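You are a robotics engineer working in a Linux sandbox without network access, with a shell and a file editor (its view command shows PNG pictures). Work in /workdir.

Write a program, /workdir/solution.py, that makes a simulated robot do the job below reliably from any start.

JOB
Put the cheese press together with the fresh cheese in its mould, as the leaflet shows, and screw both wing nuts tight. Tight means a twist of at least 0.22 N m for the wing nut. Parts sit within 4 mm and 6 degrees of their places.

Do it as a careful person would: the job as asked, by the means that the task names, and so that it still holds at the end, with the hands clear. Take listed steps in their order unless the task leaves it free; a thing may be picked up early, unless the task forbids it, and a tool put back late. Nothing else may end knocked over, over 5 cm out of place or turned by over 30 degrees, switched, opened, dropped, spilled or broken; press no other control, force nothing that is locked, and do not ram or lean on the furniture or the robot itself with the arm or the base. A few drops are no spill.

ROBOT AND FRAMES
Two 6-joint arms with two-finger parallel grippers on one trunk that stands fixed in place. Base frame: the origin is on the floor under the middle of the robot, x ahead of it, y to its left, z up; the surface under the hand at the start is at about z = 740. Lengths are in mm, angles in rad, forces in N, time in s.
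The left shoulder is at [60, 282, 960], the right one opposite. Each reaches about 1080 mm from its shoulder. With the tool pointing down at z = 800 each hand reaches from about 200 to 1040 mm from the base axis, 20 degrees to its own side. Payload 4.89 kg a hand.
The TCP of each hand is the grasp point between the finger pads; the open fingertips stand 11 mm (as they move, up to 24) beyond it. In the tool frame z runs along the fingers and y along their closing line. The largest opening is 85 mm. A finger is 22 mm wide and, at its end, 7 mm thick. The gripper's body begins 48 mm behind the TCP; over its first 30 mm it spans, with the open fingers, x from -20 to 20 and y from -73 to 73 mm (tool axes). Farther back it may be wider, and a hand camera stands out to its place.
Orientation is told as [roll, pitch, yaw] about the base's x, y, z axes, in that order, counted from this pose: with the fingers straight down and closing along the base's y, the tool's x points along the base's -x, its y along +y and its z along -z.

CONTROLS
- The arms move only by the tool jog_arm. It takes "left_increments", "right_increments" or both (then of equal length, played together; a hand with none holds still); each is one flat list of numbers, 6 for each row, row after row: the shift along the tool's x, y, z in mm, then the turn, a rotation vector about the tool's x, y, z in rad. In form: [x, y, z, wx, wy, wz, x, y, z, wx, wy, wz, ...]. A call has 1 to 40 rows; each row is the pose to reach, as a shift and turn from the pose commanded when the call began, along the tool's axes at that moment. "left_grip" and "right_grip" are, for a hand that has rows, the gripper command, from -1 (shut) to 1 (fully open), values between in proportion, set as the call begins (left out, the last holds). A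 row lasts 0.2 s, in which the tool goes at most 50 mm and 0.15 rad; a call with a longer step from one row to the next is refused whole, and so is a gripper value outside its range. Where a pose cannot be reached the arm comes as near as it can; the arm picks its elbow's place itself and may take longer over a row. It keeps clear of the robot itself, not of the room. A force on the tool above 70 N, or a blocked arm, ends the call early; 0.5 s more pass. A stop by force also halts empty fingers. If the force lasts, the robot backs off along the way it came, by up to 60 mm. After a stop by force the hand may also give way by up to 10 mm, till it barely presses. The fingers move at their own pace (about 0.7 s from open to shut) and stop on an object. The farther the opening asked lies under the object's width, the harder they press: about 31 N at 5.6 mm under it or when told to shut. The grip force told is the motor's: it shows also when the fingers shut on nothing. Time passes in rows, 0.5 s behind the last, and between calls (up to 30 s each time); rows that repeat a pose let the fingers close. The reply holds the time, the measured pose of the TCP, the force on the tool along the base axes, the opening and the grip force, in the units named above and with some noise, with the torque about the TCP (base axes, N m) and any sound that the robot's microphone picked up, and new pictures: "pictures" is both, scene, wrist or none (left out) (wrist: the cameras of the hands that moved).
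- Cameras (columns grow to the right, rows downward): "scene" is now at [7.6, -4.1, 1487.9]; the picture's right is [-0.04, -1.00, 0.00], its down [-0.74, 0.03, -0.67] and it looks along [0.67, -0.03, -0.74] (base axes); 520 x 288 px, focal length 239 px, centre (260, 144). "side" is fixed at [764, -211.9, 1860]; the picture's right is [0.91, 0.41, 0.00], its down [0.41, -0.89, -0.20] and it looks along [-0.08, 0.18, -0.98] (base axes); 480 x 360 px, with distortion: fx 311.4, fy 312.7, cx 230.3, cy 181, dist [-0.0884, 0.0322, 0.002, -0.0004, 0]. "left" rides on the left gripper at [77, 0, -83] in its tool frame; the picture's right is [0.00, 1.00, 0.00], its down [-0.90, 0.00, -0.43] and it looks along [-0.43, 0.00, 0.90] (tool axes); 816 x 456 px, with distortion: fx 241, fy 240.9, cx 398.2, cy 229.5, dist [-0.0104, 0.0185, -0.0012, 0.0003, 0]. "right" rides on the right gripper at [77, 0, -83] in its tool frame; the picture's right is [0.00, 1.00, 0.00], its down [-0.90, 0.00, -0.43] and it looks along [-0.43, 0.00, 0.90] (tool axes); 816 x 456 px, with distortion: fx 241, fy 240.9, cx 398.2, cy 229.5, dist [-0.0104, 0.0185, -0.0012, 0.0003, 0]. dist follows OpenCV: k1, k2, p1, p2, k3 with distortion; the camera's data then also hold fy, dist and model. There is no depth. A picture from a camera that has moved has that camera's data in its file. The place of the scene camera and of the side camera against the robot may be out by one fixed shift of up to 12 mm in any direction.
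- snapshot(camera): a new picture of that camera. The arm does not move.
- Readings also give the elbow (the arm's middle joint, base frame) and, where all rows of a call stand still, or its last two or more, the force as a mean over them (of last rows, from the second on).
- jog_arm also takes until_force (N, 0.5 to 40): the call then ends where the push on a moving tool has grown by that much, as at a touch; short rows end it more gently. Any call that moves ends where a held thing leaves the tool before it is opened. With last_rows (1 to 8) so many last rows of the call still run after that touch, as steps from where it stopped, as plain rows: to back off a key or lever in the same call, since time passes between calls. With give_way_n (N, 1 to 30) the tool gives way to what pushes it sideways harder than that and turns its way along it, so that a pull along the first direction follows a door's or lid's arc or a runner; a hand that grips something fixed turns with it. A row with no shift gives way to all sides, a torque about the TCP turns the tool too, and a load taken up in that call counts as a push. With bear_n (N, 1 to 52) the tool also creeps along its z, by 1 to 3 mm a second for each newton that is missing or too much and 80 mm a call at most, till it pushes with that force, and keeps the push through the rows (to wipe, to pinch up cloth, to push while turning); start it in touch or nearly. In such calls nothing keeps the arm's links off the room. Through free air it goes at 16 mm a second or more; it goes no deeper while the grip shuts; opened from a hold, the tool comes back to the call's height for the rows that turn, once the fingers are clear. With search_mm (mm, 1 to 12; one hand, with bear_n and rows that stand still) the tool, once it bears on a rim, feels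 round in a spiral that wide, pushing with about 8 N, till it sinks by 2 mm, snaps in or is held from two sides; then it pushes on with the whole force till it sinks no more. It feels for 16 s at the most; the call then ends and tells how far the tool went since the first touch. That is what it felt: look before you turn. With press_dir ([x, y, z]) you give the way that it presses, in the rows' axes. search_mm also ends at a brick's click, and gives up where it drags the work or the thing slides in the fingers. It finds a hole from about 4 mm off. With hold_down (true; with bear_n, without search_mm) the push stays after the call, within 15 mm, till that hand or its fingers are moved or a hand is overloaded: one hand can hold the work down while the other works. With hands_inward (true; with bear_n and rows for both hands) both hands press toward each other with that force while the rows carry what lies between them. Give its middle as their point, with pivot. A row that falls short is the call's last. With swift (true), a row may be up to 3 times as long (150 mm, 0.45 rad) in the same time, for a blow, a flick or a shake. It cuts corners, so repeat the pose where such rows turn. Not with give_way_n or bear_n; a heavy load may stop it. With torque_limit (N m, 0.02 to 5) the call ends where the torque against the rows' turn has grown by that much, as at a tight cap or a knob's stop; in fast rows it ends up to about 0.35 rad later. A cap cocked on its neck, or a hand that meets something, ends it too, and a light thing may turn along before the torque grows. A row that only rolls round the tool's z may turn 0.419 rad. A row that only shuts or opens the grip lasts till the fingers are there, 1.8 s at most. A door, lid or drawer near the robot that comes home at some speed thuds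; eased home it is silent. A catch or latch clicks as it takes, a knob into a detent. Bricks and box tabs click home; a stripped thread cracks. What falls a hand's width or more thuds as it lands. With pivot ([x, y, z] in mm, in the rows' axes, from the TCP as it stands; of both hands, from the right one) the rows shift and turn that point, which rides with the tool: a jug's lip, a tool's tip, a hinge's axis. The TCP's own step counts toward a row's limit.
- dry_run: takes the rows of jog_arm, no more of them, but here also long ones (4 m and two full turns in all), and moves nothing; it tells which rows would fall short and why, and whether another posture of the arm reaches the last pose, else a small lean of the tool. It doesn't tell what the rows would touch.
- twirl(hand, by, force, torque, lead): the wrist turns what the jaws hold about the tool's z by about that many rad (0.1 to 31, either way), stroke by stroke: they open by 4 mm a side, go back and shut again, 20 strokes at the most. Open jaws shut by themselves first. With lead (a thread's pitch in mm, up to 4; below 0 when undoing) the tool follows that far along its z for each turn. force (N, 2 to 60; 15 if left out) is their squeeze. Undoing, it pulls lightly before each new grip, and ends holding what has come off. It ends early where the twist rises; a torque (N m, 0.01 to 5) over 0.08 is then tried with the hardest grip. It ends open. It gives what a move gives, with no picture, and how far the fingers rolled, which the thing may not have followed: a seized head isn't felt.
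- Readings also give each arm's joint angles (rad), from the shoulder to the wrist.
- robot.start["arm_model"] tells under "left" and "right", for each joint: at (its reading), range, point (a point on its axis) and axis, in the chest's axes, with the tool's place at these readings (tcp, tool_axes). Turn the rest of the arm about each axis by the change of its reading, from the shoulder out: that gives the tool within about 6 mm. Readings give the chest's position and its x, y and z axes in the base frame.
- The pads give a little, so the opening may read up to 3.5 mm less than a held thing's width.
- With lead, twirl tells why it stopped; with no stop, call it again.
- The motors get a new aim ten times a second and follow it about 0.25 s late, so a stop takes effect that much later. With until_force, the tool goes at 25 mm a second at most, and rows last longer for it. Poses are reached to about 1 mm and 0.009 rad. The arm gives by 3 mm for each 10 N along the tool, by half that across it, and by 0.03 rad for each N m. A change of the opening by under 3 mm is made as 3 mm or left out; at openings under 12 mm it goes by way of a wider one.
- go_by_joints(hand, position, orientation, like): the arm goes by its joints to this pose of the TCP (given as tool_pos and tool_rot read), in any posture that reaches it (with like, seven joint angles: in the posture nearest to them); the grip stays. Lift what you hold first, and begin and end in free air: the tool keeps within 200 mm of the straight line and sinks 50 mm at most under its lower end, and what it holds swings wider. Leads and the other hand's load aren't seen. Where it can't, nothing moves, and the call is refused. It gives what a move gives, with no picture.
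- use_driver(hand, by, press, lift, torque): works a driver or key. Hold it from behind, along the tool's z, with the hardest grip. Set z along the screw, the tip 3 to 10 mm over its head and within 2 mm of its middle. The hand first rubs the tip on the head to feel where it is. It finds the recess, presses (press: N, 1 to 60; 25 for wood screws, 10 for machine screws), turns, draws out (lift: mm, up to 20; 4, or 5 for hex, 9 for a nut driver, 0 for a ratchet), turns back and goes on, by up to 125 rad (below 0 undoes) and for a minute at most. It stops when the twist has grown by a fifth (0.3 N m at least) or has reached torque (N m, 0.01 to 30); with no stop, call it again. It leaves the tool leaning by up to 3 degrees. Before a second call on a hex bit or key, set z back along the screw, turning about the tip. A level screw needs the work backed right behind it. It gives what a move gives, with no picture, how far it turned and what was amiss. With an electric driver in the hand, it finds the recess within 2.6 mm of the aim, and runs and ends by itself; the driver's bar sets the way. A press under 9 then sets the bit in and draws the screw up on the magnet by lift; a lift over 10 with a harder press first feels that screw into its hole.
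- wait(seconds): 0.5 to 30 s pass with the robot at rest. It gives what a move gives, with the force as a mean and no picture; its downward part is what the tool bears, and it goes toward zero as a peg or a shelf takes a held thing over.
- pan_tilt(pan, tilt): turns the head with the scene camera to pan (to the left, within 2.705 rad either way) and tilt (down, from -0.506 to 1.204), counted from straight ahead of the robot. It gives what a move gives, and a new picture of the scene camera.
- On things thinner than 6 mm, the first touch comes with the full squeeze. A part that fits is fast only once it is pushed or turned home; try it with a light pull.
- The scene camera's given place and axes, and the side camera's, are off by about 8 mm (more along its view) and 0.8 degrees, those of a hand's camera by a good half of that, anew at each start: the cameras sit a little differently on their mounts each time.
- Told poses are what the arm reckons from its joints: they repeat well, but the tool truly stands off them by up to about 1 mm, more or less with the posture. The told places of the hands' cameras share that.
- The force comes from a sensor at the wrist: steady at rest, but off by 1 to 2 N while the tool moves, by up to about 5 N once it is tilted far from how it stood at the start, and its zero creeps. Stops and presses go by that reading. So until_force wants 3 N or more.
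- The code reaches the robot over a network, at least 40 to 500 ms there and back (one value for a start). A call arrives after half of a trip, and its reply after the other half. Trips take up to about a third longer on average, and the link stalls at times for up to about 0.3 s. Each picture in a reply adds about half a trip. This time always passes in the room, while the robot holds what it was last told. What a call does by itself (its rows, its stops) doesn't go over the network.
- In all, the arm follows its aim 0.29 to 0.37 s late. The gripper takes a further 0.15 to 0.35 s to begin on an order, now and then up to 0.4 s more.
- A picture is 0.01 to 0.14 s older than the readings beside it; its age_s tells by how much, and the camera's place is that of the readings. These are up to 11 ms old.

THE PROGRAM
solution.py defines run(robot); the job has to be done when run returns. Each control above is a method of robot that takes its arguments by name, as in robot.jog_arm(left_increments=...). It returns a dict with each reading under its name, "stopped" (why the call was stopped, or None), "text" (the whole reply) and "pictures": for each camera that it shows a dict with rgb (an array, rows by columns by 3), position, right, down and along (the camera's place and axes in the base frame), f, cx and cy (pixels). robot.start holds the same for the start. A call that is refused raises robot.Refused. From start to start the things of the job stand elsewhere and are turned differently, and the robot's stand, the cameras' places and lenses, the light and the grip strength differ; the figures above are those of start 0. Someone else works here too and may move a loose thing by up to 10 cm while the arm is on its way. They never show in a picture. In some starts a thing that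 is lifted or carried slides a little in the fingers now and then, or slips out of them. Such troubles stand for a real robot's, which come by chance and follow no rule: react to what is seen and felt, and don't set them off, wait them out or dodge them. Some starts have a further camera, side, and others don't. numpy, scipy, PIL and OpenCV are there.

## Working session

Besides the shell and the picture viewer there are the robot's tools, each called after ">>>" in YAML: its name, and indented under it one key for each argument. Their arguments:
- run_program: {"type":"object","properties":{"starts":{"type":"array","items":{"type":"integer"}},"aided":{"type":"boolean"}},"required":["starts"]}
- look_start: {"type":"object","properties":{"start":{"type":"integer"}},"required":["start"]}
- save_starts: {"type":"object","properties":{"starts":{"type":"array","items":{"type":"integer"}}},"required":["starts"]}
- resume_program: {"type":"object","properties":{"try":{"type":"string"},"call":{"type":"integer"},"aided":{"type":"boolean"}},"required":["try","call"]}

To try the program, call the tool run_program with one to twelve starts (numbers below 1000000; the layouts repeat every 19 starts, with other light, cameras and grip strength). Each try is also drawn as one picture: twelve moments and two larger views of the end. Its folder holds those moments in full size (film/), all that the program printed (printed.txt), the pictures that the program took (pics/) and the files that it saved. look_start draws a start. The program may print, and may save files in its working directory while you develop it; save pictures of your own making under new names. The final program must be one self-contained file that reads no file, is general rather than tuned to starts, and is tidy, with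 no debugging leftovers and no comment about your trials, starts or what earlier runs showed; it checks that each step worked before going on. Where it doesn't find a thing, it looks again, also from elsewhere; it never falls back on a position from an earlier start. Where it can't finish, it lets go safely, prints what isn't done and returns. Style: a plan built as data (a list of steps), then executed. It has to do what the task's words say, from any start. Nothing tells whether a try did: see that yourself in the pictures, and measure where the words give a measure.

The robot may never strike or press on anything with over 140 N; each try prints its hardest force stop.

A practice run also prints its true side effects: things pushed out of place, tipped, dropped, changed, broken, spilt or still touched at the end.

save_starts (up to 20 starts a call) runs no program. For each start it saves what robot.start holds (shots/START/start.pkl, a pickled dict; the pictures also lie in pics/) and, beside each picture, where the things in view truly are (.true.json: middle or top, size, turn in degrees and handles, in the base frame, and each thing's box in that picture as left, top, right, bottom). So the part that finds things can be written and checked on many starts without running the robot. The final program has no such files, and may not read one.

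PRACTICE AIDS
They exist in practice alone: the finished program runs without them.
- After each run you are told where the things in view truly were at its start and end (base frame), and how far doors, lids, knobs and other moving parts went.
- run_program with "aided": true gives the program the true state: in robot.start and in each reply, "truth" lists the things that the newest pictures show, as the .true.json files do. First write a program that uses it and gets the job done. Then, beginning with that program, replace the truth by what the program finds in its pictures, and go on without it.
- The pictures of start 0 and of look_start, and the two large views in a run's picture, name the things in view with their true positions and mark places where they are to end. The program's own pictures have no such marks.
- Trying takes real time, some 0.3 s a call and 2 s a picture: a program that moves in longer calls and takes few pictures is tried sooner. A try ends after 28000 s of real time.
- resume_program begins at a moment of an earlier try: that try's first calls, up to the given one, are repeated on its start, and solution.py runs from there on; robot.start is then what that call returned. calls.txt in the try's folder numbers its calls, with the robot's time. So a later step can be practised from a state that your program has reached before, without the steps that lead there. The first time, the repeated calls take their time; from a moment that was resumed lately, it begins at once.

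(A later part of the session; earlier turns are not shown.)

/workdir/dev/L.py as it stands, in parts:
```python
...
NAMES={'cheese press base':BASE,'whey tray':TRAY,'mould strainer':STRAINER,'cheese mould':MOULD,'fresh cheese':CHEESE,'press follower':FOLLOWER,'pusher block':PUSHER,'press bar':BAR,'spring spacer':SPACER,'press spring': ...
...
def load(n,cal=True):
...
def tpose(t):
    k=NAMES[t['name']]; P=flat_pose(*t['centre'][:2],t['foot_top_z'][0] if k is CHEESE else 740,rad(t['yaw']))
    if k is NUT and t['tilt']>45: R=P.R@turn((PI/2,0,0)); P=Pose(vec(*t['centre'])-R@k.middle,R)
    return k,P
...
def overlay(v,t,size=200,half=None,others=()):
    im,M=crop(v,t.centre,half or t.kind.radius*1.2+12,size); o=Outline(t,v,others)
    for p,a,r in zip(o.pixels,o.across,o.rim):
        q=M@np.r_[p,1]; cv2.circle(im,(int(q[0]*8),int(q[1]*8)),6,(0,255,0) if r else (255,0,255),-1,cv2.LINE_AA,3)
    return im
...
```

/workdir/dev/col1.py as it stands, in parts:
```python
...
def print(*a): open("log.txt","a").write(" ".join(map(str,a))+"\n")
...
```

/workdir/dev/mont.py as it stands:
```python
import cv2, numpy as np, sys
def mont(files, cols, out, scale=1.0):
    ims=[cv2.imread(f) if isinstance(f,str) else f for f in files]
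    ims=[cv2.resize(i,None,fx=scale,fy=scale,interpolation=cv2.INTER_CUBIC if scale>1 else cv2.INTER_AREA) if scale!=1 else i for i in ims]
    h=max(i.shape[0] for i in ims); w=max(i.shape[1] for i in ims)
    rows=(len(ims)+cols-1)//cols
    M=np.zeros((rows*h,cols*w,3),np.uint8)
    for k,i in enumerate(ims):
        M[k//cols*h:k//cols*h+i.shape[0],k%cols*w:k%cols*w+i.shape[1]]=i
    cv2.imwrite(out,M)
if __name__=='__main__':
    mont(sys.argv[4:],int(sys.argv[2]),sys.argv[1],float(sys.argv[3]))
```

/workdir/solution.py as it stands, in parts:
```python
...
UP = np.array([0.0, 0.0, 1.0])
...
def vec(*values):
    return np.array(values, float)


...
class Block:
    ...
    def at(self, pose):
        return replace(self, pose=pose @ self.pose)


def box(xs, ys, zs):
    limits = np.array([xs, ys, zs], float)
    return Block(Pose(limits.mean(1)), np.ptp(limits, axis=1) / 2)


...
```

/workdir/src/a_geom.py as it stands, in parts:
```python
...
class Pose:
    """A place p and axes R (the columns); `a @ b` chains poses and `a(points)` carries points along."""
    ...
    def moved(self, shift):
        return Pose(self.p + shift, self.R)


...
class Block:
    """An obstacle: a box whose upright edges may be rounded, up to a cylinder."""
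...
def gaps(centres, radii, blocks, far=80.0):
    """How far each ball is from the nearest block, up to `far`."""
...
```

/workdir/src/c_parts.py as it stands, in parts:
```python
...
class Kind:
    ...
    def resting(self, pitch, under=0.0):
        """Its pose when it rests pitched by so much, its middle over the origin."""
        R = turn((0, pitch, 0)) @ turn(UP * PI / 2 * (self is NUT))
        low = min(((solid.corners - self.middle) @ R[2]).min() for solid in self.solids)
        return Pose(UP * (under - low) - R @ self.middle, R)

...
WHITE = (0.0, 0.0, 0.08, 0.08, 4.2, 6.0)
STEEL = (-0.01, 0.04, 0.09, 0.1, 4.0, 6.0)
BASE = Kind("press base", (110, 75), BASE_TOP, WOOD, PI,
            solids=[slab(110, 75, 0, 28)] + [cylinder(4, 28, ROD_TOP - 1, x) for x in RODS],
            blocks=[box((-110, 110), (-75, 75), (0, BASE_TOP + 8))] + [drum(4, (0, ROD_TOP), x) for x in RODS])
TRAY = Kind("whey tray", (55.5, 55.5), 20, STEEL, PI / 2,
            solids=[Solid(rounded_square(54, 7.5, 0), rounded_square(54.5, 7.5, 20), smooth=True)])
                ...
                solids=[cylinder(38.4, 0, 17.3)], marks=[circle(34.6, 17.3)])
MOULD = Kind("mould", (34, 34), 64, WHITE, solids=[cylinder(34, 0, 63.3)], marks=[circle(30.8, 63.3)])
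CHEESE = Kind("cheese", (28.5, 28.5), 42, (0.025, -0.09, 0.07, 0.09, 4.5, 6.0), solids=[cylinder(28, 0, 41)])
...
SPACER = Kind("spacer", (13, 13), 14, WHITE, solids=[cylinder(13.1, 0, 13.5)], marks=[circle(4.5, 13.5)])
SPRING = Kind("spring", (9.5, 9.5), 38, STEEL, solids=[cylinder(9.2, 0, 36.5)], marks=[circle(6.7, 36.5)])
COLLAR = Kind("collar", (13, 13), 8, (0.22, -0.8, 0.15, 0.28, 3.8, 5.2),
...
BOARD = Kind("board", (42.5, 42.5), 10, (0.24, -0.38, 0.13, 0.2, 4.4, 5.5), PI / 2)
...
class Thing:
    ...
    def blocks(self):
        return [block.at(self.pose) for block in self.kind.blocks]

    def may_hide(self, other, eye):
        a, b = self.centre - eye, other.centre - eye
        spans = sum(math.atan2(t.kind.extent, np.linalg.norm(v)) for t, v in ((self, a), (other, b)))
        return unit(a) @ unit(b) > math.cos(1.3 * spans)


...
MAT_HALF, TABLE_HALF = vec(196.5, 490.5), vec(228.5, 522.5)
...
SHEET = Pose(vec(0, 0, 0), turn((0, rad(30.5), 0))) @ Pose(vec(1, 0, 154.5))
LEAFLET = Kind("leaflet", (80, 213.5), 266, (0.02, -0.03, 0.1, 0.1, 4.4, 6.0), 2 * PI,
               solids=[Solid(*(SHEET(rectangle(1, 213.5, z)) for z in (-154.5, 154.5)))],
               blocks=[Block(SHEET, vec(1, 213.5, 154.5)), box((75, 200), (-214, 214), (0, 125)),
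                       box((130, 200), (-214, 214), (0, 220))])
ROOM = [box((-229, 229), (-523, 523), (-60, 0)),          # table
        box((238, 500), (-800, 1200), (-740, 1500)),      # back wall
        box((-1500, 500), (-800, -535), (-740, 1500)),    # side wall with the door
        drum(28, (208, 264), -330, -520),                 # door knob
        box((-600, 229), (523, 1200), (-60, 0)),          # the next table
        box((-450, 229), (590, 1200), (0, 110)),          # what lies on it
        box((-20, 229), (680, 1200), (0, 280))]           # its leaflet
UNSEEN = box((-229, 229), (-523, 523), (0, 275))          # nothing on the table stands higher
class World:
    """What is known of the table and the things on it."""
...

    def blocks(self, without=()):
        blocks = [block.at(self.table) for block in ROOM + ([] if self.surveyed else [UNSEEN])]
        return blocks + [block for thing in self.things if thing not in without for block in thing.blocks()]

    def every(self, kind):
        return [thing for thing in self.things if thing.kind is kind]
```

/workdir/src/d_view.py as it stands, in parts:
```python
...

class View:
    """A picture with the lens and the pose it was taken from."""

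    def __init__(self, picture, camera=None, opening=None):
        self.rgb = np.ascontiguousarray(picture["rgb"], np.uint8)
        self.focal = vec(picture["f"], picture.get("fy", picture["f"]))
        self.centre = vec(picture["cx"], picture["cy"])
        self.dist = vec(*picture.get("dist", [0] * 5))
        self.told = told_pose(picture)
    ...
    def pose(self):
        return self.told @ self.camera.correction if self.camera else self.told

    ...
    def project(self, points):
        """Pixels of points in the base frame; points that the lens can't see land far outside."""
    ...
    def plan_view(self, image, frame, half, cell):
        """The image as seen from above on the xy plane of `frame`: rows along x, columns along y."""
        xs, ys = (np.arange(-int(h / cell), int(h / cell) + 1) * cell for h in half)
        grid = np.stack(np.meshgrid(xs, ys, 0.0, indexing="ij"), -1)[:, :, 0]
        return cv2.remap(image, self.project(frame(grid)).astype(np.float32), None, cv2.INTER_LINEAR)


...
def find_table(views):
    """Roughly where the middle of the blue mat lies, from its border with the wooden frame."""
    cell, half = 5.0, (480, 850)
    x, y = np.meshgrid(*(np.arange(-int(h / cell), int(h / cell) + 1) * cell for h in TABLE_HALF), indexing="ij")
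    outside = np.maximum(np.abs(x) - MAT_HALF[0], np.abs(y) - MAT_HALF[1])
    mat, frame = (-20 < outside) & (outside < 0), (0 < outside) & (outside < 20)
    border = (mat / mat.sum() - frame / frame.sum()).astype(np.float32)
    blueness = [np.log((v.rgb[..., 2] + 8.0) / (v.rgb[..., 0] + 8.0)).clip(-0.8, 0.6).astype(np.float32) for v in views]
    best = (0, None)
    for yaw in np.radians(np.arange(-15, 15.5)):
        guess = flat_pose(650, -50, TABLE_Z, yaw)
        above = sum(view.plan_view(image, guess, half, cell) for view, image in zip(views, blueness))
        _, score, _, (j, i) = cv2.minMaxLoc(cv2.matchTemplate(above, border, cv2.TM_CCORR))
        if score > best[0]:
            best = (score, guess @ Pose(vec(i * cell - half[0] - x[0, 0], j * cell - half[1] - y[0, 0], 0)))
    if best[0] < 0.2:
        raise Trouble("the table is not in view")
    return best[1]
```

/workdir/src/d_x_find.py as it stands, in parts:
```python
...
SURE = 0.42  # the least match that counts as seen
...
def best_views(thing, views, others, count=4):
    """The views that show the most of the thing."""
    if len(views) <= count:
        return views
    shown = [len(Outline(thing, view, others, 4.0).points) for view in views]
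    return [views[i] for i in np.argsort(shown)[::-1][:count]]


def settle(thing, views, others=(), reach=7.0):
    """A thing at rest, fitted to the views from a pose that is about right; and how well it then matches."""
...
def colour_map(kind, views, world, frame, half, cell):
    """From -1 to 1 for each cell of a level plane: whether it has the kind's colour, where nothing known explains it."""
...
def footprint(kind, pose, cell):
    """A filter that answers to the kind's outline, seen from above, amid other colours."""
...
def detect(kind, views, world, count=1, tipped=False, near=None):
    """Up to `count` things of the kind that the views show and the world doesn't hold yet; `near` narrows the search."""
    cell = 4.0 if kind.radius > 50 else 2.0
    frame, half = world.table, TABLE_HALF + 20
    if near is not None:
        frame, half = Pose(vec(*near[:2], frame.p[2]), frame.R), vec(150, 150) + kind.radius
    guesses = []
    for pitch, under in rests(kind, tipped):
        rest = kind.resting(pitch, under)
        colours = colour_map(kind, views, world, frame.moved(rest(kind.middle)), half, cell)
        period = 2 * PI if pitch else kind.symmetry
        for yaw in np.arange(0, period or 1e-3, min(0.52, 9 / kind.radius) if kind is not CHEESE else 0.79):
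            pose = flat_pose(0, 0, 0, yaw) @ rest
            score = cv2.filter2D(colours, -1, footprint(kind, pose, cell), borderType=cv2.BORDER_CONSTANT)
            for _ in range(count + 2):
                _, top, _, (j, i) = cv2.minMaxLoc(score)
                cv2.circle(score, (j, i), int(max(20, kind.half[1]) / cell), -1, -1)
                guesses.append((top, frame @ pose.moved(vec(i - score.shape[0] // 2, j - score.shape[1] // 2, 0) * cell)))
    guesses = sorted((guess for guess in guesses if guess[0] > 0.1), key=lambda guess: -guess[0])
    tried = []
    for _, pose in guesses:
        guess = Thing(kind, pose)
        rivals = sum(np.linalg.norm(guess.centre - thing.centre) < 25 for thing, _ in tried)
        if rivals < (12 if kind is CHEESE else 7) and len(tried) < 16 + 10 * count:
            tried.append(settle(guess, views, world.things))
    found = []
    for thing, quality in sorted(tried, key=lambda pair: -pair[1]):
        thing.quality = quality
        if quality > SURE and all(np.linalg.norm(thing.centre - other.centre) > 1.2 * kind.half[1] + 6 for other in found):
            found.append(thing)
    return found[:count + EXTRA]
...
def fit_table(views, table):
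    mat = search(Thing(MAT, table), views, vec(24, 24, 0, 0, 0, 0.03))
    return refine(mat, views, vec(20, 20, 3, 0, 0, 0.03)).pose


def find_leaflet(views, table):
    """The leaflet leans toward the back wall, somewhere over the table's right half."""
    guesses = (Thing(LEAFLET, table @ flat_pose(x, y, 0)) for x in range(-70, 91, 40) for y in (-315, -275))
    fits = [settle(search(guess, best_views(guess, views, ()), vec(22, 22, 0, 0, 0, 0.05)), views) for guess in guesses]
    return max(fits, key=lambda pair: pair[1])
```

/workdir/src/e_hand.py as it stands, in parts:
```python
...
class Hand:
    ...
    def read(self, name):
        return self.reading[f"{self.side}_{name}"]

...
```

```bash
cd /workdir; cat dev/col1.py dev/fake.py dev/c1.py dev/f1.py
```

```text
import pickle
def print(*a): open("log.txt","a").write(" ".join(map(str,a))+"\n")
NAMES={'cheese press base':BASE,'whey tray':TRAY,'mould strainer':STRAINER,'cheese mould':MOULD,'fresh cheese':CHEESE,'press follower':FOLLOWER,'pusher block':PUSHER,'press bar':BAR,'spring spacer':SPACER,'press spring':SPRING,'brass collar':COLLAR,'wing nut':NUT}
def run(robot):
    np.set_printoptions(precision=1,suppress=True,linewidth=150)
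    world=World(); world.table=find_table([View(p) for p in robot.start['pictures'].values()]); print(world.table.p,world.table.yaw)
    H={s:Hand(robot,s,world) for s in HANDS}; H['left'].other=H['right']; H['right'].other=H['left']
    out=[]; truth={}
    def shot(h,tag):
        r=robot.snapshot(camera=h.side); out.append(dict(side=h.side,tag=tag,pic=r['pictures'][h.side],truth=r['truth'],q=h.q,w=h.width,meas=(h.measured.p,h.measured.R)))
        print(tag,h.side,h.reading['time_s'],h.measured.p-h.q[:3],1000*rotvec(h.measured.R.T@tool_pose(h.q).R))
        for t in r['truth']:
            k=NAMES[t['name']]; same=[x for x in world.every(k) if np.linalg.norm(x.centre[:2]-t['centre'][:2])<5]
            if same: continue
            if len(world.every(k))>=(2 if k in(SPACER,SPRING,COLLAR,NUT) else 1): print('moved',t['name'],t['centre'])
            P=flat_pose(*t['centre'][:2],t['foot_top_z'][0] if k is CHEESE else 740,rad(t['yaw']))
            if k is NUT: R=P.R@turn((PI/2,0,0)); P=Pose(vec(*t['centre'])-R@k.middle,R)
            world.things.append(Thing(k,P))
    def park(h):
        s=1 if h.side=='left' else -1
        c=np.array([wound(h.side,vec(x,s*y,1130,0,0)) for x in(360,420) for y in(430,380,330,280,230)]); g=h.clearance(c)
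        h.travel(c[np.argmax(g.clip(max=30))])
    for h in H.values(): h.go(vec(*h.q[:2],max(h.q[2],1060),0,0))
    park(H['right'])
    for side,s in(('left',1),('right',-1)):
        h=H[side]
        for x,y,z,yaw,tilt in[(20,370,1060,0,.2),(-40,230,1060,90,0),(-40,230,1060,0,0),(-40,230,1060,-90,0),(-40,230,1060,-160,0),(-60,200,1100,-30,.45),(60,20,1060,0,.2)]:
            for pull in(0,40,80,120):
                q=wound(side,vec(*world.table(vec(x-pull/2,s*(y-pull*(1 if y>300 else -1 if y<100 else 0)),0))[:2],z,rad(yaw)*s,tilt))
                if h.clearance(q)[0]>12: h.travel(q); shot(h,'survey'); break
            else: print('skip',x,y,yaw)
        park(h)
    world.surveyed=True; world.leaflet=world.table@flat_pose(-35 if abs(robot.start['left_tool_pos'][1]-429)<15 else 15,-75,0)
    rng=np.random.default_rng(int(abs(robot.start['left_tool_pos'][0]*10)))
    for side,s in(('right',-1),('left',1)):
        h=H[side]
        for t in sorted(world.things,key=lambda t:-s*t.centre[1]):
            if (t.centre[1]-world.table.p[1])*s<0 and t.kind is not BASE: continue
            top=t.kind.height if t.kind is not BASE else 265
            c=np.array([wound(side,vec(*t.centre[:2],740+top+up,yaw,0)) for up in(55,90,130) for yaw in rng.uniform(-2.5,2.5,14)]); g=h.clearance(c)
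            if g.max()<15: print('no look',t.kind.name); continue
            try: h.travel(c[np.argmax(g>=15)]); shot(h,t.kind.name)
            except Trouble as e: print('trouble',t.kind.name,e)
        park(h)
    pickle.dump(dict(start=robot.start,shots=out),open('data.pkl','wb'))
"""kinematic stand-in robot for checking motion code offline"""
import sys; sys.path.insert(0,'/workdir/dev')
import numpy as np, tr, time
from scipy.spatial.transform import Rotation as Rot
R0=np.diag([-1.,1,-1])
class Fake:
    class Refused(Exception): pass
    def __init__(s,n):
        s.start=tr.start(n); s.r=dict(s.start); s.n=n; s.calls=0
        s.P={h:(np.array(s.r[h+'_tool_pos']),Rot.from_euler('xyz',s.r[h+'_tool_rot']).as_matrix()@R0) for h in('left','right')}
    def jog_arm(s,**k):
        s.calls+=1; r=dict(s.r)
        for h in s.P:
            if h+'_increments' not in k: continue
            rows=np.reshape(k[h+'_increments'],(-1,6)); assert 1<=len(rows)<=40
            a=np.vstack([np.zeros(6),rows]); assert np.linalg.norm(np.diff(a[:,:3],axis=0),axis=1).max()<=50
            Q=Rot.from_rotvec(a[:,3:]); d=(Q[:-1].inv()*Q[1:]).as_rotvec(); assert ((np.linalg.norm(d,axis=1)<=.15)|(np.linalg.norm(d[:,:2],axis=1)<.01)).all()
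            p,R=s.P[h]; s.P[h]=p,R=p+R@rows[-1,:3],R@Q[-1].as_matrix()
            r[h+'_tool_pos']=p; r[h+'_tool_rot']=Rot.from_matrix(R@R0).as_euler('xyz'); r['time_s']=round(r['time_s']+.2*len(rows)+.8,1)
            if h+'_grip' in k: r[h+'_gripper_width']=(k[h+'_grip']+1)*42.5
        s.r=r; return r
    def snapshot(s,camera): return dict(pictures=s.start['pictures'],truth=tr.truth(s.n))
if __name__=='__main__':
    g={}; exec(open('/workdir/solution.py').read().replace("from dataclasses","__name__='__main__'\nfrom dataclasses"),g)
    for n in map(int,sys.argv[1:]):
        f=Fake(n); t=time.time(); g['run'](f); print('== layout',n,'calls',f.calls,'sim',f.r['time_s'],'cpu',round(time.time()-t))
from L import *
C={}
def x6(P): return np.r_[P.p,1000*rotvec(P.R)]
for n in SETS:
    st,cams,V=load(n,False)
    for h in HANDS:
        c=cams[h]; t=time.time(); c.calibrate([v for v in V if v.side==h and v.tag=='survey']); a=c.correction; s1=c.stats; t=time.time()-t
        C[n,h]=(a.p,a.R)
        c.calibrate([v for v in V if v.side==h]); b=c.correction
        # error at a point 25 beyond the TCP, in tool axes
        P=vec(0,0,25); e=(c.mount@a)((c.mount@b).inv(P))-P
        print(n,h[0],x6(a),s1[0],round(s1[1],2),c.stats[0],'diff at tip',e,round(t,1))
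pickle.dump(C,open('cals.pkl','wb'))
from L import *
ims={}; E={}
for n in SETS:
    st,cams,V=load(n)
    for v in V:
        if v.tag=='survey': continue
        tt=own(v); t=Thing(*tpose(tt)); k=t.kind
        if k is CHEESE and tt['tilt']>3: continue
        oth=[o for o in things_of(v) if np.linalg.norm(o.pose.p-t.pose.p)>1]
        yaw=.1 if k.symmetry else 0
        a=search(t,[v],(6,6,0,0,0,yaw),others=oth); b=refine(a,[v],(9,9,0,0,0,yaw),others=oth)
        o=Outline(b,v); 
        E.setdefault(k.name,[]).append([*(v.tool.R.T@(b.centre-t.centre))[:2],math.degrees(rotvec(b.pose.R@t.pose.R.T)[2]),match(b,[v],oth)])
        ims.setdefault(k.name,[]).append(overlay(v,b,216,others=oth))
for k,e in E.items(): e=np.array(e); print(f'{k:13s}',len(e),e.mean(0),e.std(0),abs(e).max(0)[:3],e[:,3].min().round(2))
mont([i for l in ims.values() for i in l[1:3]],6,'/workdir/v/a.png')
```

```bash
cd /workdir/dev; cat > d2.py <<'E'
from L import *
ims=[]
for n in (20,25,28):
    st,cams,V=load(n); S=[v for v in V if v.tag=='survey']
    W=World(); W.table=fit_table(S,st['table'])
    T={(t['name'],tuple(t['centre'])):t for v in S for t in v.truth}.values()
    t=[Thing(*tpose(x)) for x in T if NAMES[x['name']] is MOULD][0]
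    rest=MOULD.resting(0,0)
    col=colour_map(MOULD,S,W,Pose(t.centre),vec(100,100),2.0)
    sc=cv2.filter2D(col,-1,footprint(MOULD,rest,2.0))
    print(n,sc[50,50],settle(t,S)[1])
    ims.append(cv2.cvtColor(cv2.resize(((col+1)*127).astype(np.uint8),(250,250)),cv2.COLOR_GRAY2BGR))
    for v in best_views(t,S,()):
        ims.append(overlay(v,t,250))
mont(ims,5,'/workdir/v/a.png')
E
OMP_NUM_THREADS=1 python d2.py
```

```text
20 0.20733462 1.0606284061292364
25 0.38117298 0.8449628144000727
28 0.20631957 0.9560913602127395
```

View /workdir/v/a.png

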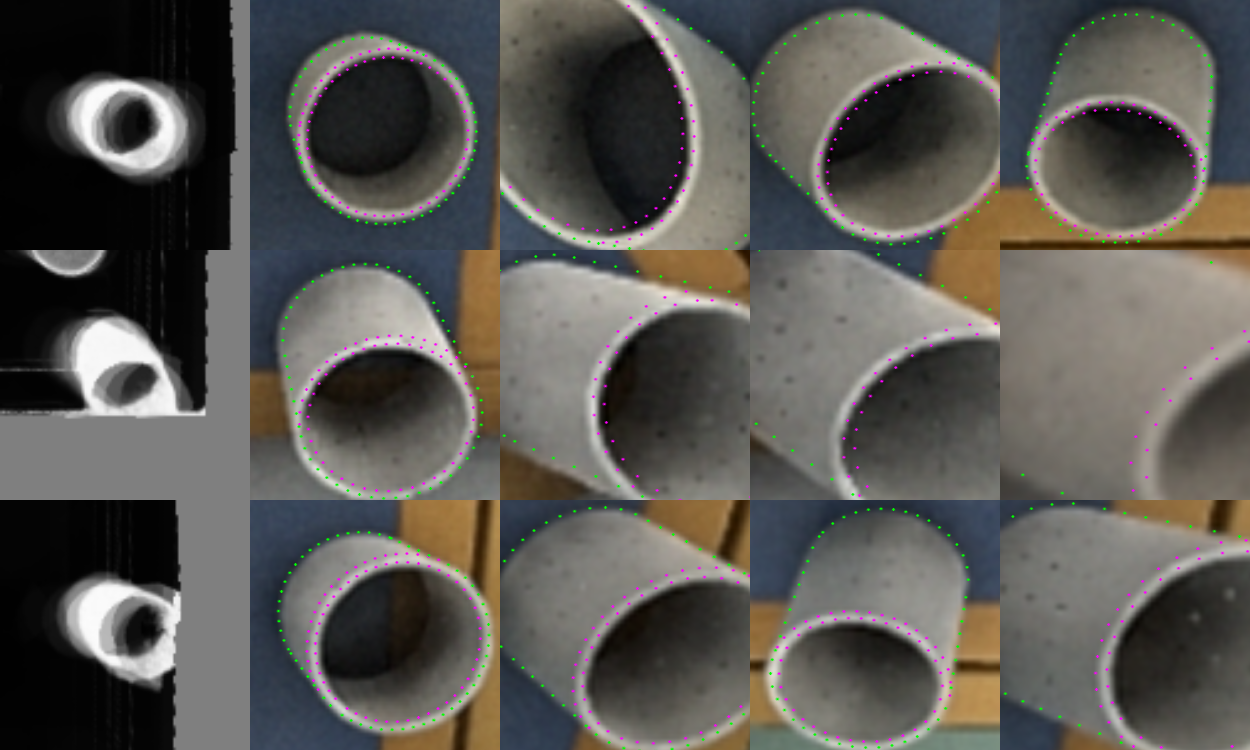

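```bash
cd /workdir; python - <<'E'
import re
p='src/c_parts.py'; s=open(p).read()
s=s.replace('MOULD = Kind("mould", (34, 34), 64, WHITE, solids','MOULD = Kind("mould", (34, 34), 64, (0.0, 0.0, 0.1, 0.12, 3.0, 6.0), solids')
open(p,'w').write(s)
p='src/d_x_find.py'; s=open(p).read()
s=s.replace("for _ in range(count + 2):","for _ in range(count + (2 if period else 7)):")
open(p,'w').write(s)
E
cd dev; (OMP_NUM_THREADS=1 python d1.py 19 20 21 23 24 25 > /tmp/o1 & OMP_NUM_THREADS=1 python d1.py 26 28 32 33 36 > /tmp/o2; wait; cat /tmp/o1 /tmp/o2 | cut -d'|' -f2)
```

```text
 pres 0.44 whey 0.93 moul 1.02 chee 1.08^16 bar 0.82 boar 0.76 stra 0.93 foll 0.65 push 0.61 wing 0.62 0.62 spac 1.09 1.04 spri 0.75 0.71 coll 0.81 0.81 12s
 pres 0.54 whey 0.86 moul 1.09 chee 1.11^0 bar 0.99 boar 0.81 stra 1.03 foll 0.61 push 0.64 wing 0.67 0.58 spac 1.02 0.95 spri 0.91 0.73 coll 0.88 0.83 11s
 pres 0.49 whey 1.10 moul 1.09 chee 1.12^19 bar 0.67 boar 0.86 stra 0.82 foll 0.56 push 0.60 wing 0.69 0.61 spac 1.00 0.96 spri 0.77 0.73 coll 0.90 0.88 11s
 pres 0.54 whey 1.08 moul 1.03 chee 1.07^0 bar 1.07 boar 1.12 stra 0.96 foll 0.55 push 0.62 wing 0.68 0.54 spac 1.09 1.01 spri 0.80 0.47 coll 0.89 0.55 12s
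 pres 0.49 whey 1.12 moul 1.13 chee 1.09^3 bar 0.91 boar 1.04 stra 0.91 foll 0.66 push 0.60 wing 0.71 0.63 spac 1.08 1.05 spri 0.64 0.63 coll 0.92 0.91 12s
 pres 0.47 whey 1.09 moul 0.85 chee 1.09[3!]^0 bar 0.66 boar 0.83 stra 0.90 foll 0.71 push 0.68 wing 0.65 0.63 spac 1.01 0.94 spri MISSING 0.66 coll 0.90 0.85 12s
 pres 0.43 whey 0.98 moul 1.10 chee 1.11^1 bar 0.75 boar 0.79 stra 0.89 foll 0.50 push 0.61 wing 0.65 0.56 spac 1.03 0.97 spri 0.74 0.60[88!] coll 0.89 0.86 12s
 pres 0.50 whey 0.95 moul 0.42[7!] chee 1.07^3 bar 0.97 boar 0.89 stra 0.95 foll 0.61 push 0.66 wing 0.71 0.62 spac 1.00 0.88 spri 0.66 0.57 coll 0.87 0.87 12s
 pres 0.46 whey 1.11 moul MISSING chee 1.08^21 bar 0.75 boar 0.99 stra 0.84 foll 0.68 push 0.68 wing 0.71 0.59 spac 1.11 1.09 spri 0.74 0.74 coll 0.92 0.90 11s
 pres 0.49 whey 0.78 moul 1.10 chee 1.12^0 bar 0.97 boar 0.77 stra 0.89 foll 0.60 push 0.63 wing 0.63 0.58 spac 1.06 0.98 spri 0.80 0.71 coll 0.85 0.50 13s
 pres 0.49 whey 0.89 moul 1.03 chee 1.07^0 bar 0.74 boar 0.79 stra 0.91 foll 0.57 push 0.77 wing 0.68 0.62 spac 1.03 0.98 spri 0.83 0.69 coll 0.89 0.83 12s
```

```bash
cd /workdir; sed -i 's/tried.append(settle(guess, views, world.things))/tried.append(settle(guess, views, world.things, max(7.0, kind.height \/ 3.5)))/' src/d_x_find.py
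cd dev; (OMP_NUM_THREADS=1 python d1.py 25 26 > /tmp/o1 & OMP_NUM_THREADS=1 python d1.py 28 32 > /tmp/o2; wait; cat /tmp/o1 /tmp/o2 | cut -d'|' -f2)
cat > d3.py <<'E'
from L import *
ims=[]
KN={k.name:k for k in list(NAMES.values())+[BOARD,LEAFLET]}
for n in (25,26):
    st,cams,V=load(n); S=[v for v in V if v.tag=='survey']
    T={(t['name'],tuple(t['centre'])):t for v in S for t in v.truth}.values()
    w=pickle.load(open(f'world{n}.pkl','rb')); F=[Thing(KN[a],Pose(p,R)) for a,p,R in w[2]]
    tr=[Thing(*tpose(x)) for x in T if NAMES[x['name']] is SPRING]
    fs=[f for f in F if f.kind is SPRING]
    print([t.centre for t in tr],[f.centre for f in fs])
    bad=[t for t in tr if all(np.linalg.norm(t.centre-f.centre)>4 for f in fs)]+[t for t in fs if all(np.linalg.norm(t.centre-f.centre)>4 for f in tr)]
    for t in bad:
      print(settle(t,S,F)[1])
      for v in best_views(t,S,F): ims.append(overlay(v,t,250,half=45,others=F))
mont(ims,4,'/workdir/v/a.png')
E
OMP_NUM_THREADS=1 python d3.py
```

```text
 pres 0.47 whey 1.09 moul 0.85 chee 1.09[3!]^0 bar 0.66 boar 0.83 stra 0.90 foll 0.71 push 0.68 wing 0.65 0.63 spac 1.01 0.94 spri MISSING 0.66 coll 0.90 0.85 13s
 pres 0.50 whey 0.98 moul 1.10 chee 1.11^1 bar 0.75 boar 0.79 stra 0.89 foll 0.50 push 0.63 wing 0.65 0.56 spac 1.03 0.97 spri 0.74 0.60[88!] coll 0.89 0.86 13s
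 pres 0.50 whey 0.95 moul 0.97 chee 1.09[3!]^3 bar 0.97 boar 0.96 stra 0.95 foll 0.61 push 0.66 wing 0.71 0.62 spac 1.00 0.88 spri 0.66 0.57 coll 0.87 0.87 13s
 pres 0.46 whey 1.11 moul MISSING chee 1.08^21 bar 0.75 boar 0.84 stra 0.84 foll 0.68 push 0.68 wing 0.71 0.59 spac 1.11 1.09 spri 0.74 0.74 coll 0.92 0.90 13s
[array([ 503., -180.,  759.]), array([ 578., -334.,  759.])] [array([ 575.92, -334.49,  759.26])]
0.3496796253099437
[array([ 506., -706.,  759.]), array([ 568., -308.,  759.])] [array([ 567.74, -307.34,  757.15]), array([ 486.55, -619.81,  757.15])]
0.5907720891115148
0.48001588012993474
```

View /workdir/v/a.png

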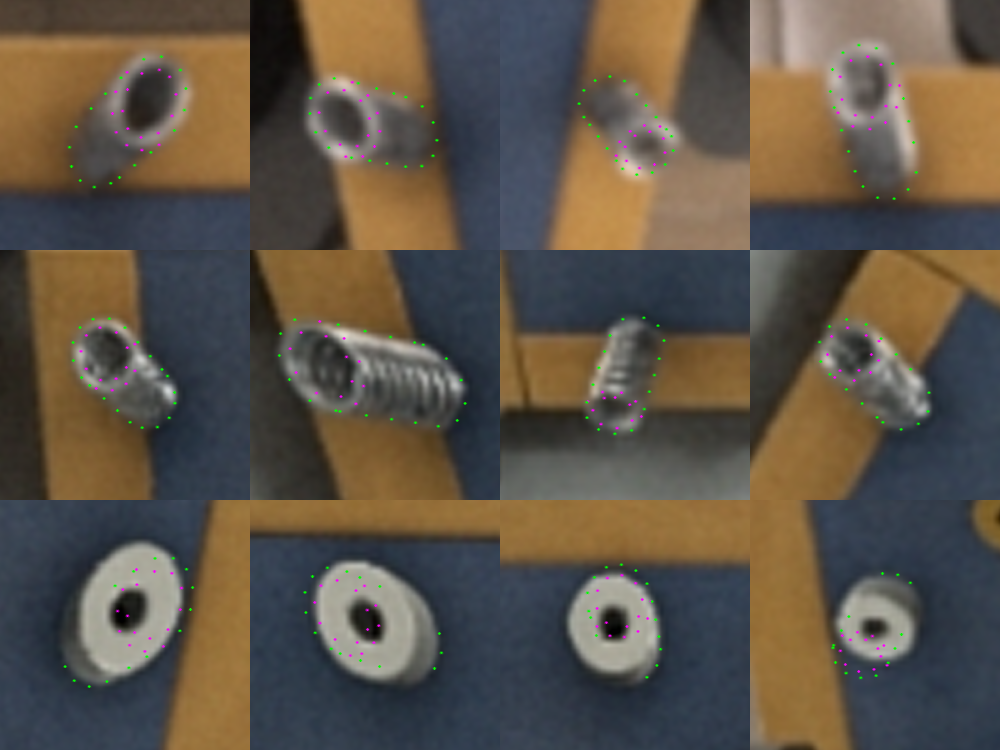

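```bash
cd /workdir; python - <<'E'
p='src/c_parts.py'; s=open(p).read()
s=s.replace('SPRING = Kind("spring", (9.5, 9.5), 38, STEEL, solids','SPRING = Kind("spring", (9.5, 9.5), 38, (0.01, 0.0, 0.13, 0.17, 3.6, 6.0), solids')
open(p,'w').write(s)
p='src/d_x_find.py'; s=open(p).read()
s=s.replace("""        if quality > SURE and all(np.linalg.norm(thing.centre - other.centre) > 1.2 * kind.half[1] + 6 for other in found):
""","""        if quality > SURE and not any(thing.overlaps(other) for other in found + world.things):
""")
open(p,'w').write(s)
p='src/c_parts.py'; s=open(p).read()
s=s.replace('''    def may_hide(''','''    def overlaps(self, other):
        balls = self.kind.balls()
        return gaps(self.pose(balls[:, :3]), 0.3 * balls[:, 3], other.blocks()).min() < 0 and {self.kind, other.kind} != {CHEESE, BOARD}

    def may_hide(''')
open(p,'w').write(s)
E
cd dev; cat > d2.py <<'E'
from L import *
ims=[]
for n in (32,):
    st,cams,V=load(n); S=[v for v in V if v.tag=='survey']
    W=World(); W.table=fit_table(S,st['table'])
    T={(t['name'],tuple(t['centre'])):t for v in S for t in v.truth}.values()
    t=[Thing(*tpose(x)) for x in T if NAMES[x['name']] is MOULD][0]
    rest=MOULD.resting(0,0)
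    col=colour_map(MOULD,S,W,Pose(t.centre),vec(100,100),2.0)
    sc=cv2.filter2D(col,-1,footprint(MOULD,rest,2.0))
    print(n,sc[50,50],sc.max(),np.unravel_index(sc.argmax(),sc.shape),settle(t,S)[1])
    ims.append(cv2.cvtColor(cv2.resize(((col+1)*127).astype(np.uint8),(250,250)),cv2.COLOR_GRAY2BGR))
    for v in best_views(t,S,()):
        ims.append(overlay(v,t,250))
mont(ims,5,'/workdir/v/a.png')
E
OMP_NUM_THREADS=1 python d2.py
```

```text
32 0.46741104 0.46876082 (np.int64(49), np.int64(50)) 1.0840308839109847
```

View /workdir/v/a.png

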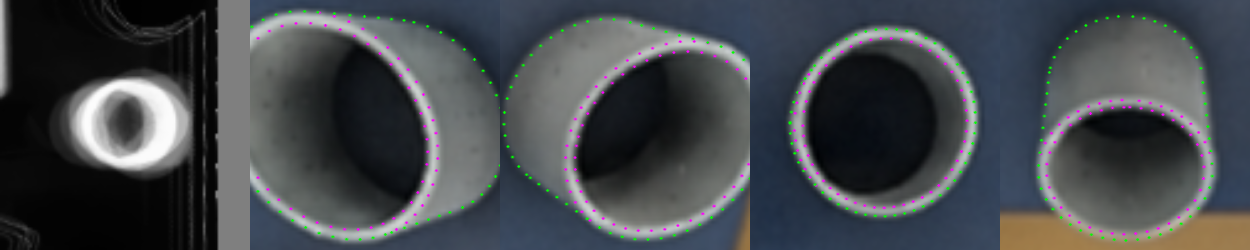

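```bash
cd /workdir/dev; cat > d2.py <<'E'
from L import *
ims=[]
for n in (32,20):
    st,cams,V=load(n); S=[v for v in V if v.tag=='survey']
    W=World(); W.table=fit_table(S,st['table']); W.things.append(find_leaflet(S,W.table)[0])
    for k in (BASE,TRAY): W.things+=detect(k,S,W,1)
    rest=MOULD.resting(0,0)
    col=colour_map(MOULD,S,W,W.table.moved(UP*32),TABLE_HALF+20,2.0)
    sc=cv2.filter2D(col,-1,footprint(MOULD,rest,2.0),borderType=cv2.BORDER_CONSTANT)
    ims.append(np.hstack([((col+1)*127).astype(np.uint8),(sc*255).clip(0,255).astype(np.uint8)]))
cv2.imwrite('/workdir/v/a.png',np.vstack(ims))
E
OMP_NUM_THREADS=1 python d2.py
```

```text
(no output)
```

View /workdir/v/a.png

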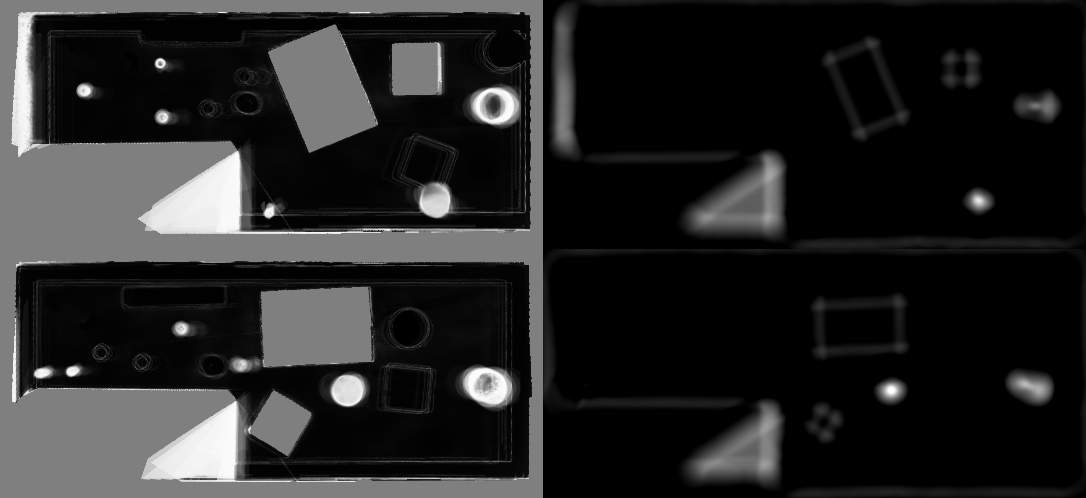

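```bash
cd /workdir; python - <<'E'
p='src/c_parts.py'; s=open(p).read()
s=s.replace("""blocks=[Block(SHEET, vec(1, 213.5, 154.5)), box((75, 200), (-214, 214), (0, 125)),
                       box((130, 200), (-214, 214), (0, 220))])""","""blocks=[Block(SHEET, vec(1, 213.5, 154.5))] + [box((0.6 * z, 200), (-214, 214), (0, z)) for z in (15, 65, 125, 220)])""")
open(p,'w').write(s)
p='src/d_x_find.py'; s=open(p).read()
s=s.replace("""    guesses = []
    for pitch""","""    spots = frame(plan_grid(half, cell) + UP * 15)
    taken = gaps(spots, 0.8 * min(kind.half[1], kind.height / 2 if tipped else 99), world.blocks(world.every(BOARD), table=False), 1) < 0
    guesses = []
    for pitch""")
s=s.replace("""            for _ in range(count + (2""","""            score[taken] = -1
            for _ in range(count + (2""")
open(p,'w').write(s)
p='src/d_view.py'; s=open(p).read()
s=s.replace("""        xs, ys = (np.arange(-int(h / cell), int(h / cell) + 1) * cell for h in half)
        grid = np.stack(np.meshgrid(xs, ys, 0.0, indexing="ij"), -1)[:, :, 0]
        return cv2.remap(image, self.project(frame(grid)).astype(np.float32), None, cv2.INTER_LINEAR)
""","""        return cv2.remap(image, self.project(frame(plan_grid(half, cell))).astype(np.float32), None, cv2.INTER_LINEAR)
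""")
s=s.replace("""class View:""","""def plan_grid(half, cell):
    \"\"\"Points of the xy plane round the origin: rows along x, columns along y.\"\"\"
    xs, ys = (np.arange(-int(h / cell), int(h / cell) + 1) * cell for h in half)
    return np.stack(np.meshgrid(xs, ys, 0.0, indexing="ij"), -1)[:, :, 0]


class View:""")
s=s.replace("""    x, y = np.meshgrid(*(np.arange(-int(h / cell), int(h / cell) + 1) * cell for h in TABLE_HALF), indexing="ij")
""","""    x, y, _ = np.moveaxis(plan_grid(TABLE_HALF, cell), -1, 0)
""")
open(p,'w').write(s)
p='src/c_parts.py'; s=open(p).read()
s=s.replace("""    def blocks(self, without=()):
        blocks = [block.at(self.table) for block in ROOM + ([] if self.surveyed else [UNSEEN])]
""","""    def blocks(self, without=(), table=True):
        blocks = [block.at(self.table) for block in ROOM + table * ([TOP] if self.surveyed else [TOP, UNSEEN])]
""")
s=s.replace("""ROOM = [box((-229, 229), (-523, 523), (-60, 0)),          # table
        box((238, 500), (-800, 1200), (-740, 1500)),      # back wall
""","""TOP = box((-229, 229), (-523, 523), (-60, 0))
ROOM = [box((238, 500), (-800, 1200), (-740, 1500)),      # back wall
""")
s=s.replace("""        box((-600, 229), (523, 1200), (-60, 0)),          # the next table
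""","""        box((-600, 229), (535, 1200), (-60, 0)),          # the next table
""")
open(p,'w').write(s)
E
cd dev; (OMP_NUM_THREADS=1 python d1.py 19 20 21 23 24 25 > /tmp/o1 & OMP_NUM_THREADS=1 python d1.py 26 28 32 33 36 > /tmp/o2; wait; cat /tmp/o1 /tmp/o2 | cut -d'|' -f2)
```

```text
 pres 0.44 whey 0.93 moul 1.02 chee 1.08^20 bar 0.82 boar 0.76 stra 0.93 foll 0.65 push 0.61 wing 0.62 0.62 spac 1.09 1.04 spri 0.74 0.69 coll 0.81 0.81 12s
 pres 0.56 whey 0.86 moul 1.09 chee 1.11^0 bar 0.99 boar 0.81 stra 1.03 foll 0.61 push 0.64 wing 0.67 0.58 spac 1.02 0.95 spri 0.89 0.73 coll 0.88 0.83 12s
 pres 0.49 whey 1.10 moul 1.09 chee 1.12[3!]^19 bar 0.67 boar 0.86 stra 0.82 foll 0.56 push 0.65 wing 0.69 0.61 spac 1.00 0.96 spri 0.75 0.71 coll 0.90 0.88 12s
 pres 0.54 whey 1.08 moul 1.03 chee 1.07^0 bar 1.07 boar 0.75 stra 0.96 foll 0.55 push 0.62 wing 0.68 0.54 spac 1.09 1.01 spri 0.79 0.51 coll 0.89 0.55 12s
 pres 0.49 whey 1.12 moul 1.13 chee 1.10^2 bar 0.91 boar MISSING stra 0.91 foll 0.66 push 0.60 wing 0.71 0.63 spac 1.08 1.05 spri 0.66 0.64 coll 0.92 0.91 10s
 pres 0.47 whey 1.09 moul 0.85 chee 1.09[3!]^0 bar 0.66 boar 0.83 stra 0.90 foll 0.71 push 0.68 wing 0.65 0.63 spac 1.01 0.94 spri MISSING 0.64 coll 0.90 0.85 12s
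 pres 0.50 whey 0.98 moul 1.10 chee 1.11^1 bar 0.75 boar 0.79 stra 0.89 foll 0.50 push 0.63 wing 0.65 0.56 spac 1.03 0.97 spri 0.72 0.58 coll 0.89 0.86 12s
 pres 0.50 whey 0.95 moul 0.99 chee 1.09[3!]^3 bar 0.97 boar 0.54 stra 0.95 foll 0.61 push 0.66 wing 0.71 0.62 spac 1.00 0.88 spri 0.66 0.62 coll 0.87 0.87 12s
 pres 0.46 whey 1.11 moul 1.08 chee 1.08^21 bar 0.75 boar 0.84 stra 0.84 foll 0.68 push 0.68 wing 0.71 0.59 spac 1.11 1.09 spri 0.76 0.72 coll 0.92 0.90 12s
 pres 0.49 whey 0.78 moul 1.10 chee 1.12^0 bar 0.97 boar 0.77 stra 0.89 foll 0.60 push 0.63 wing 0.63 0.58 spac 1.06 0.98 spri 0.79 0.69 coll 0.85 0.50 12s
 pres 0.49 whey 0.89 moul 1.03 chee 1.07^0 bar 0.74 boar 0.79 stra 0.91 foll 0.57 push 0.77 wing 0.68 0.62 spac 1.03 0.98 spri 0.81 0.71 coll 0.89 0.83 12s
```

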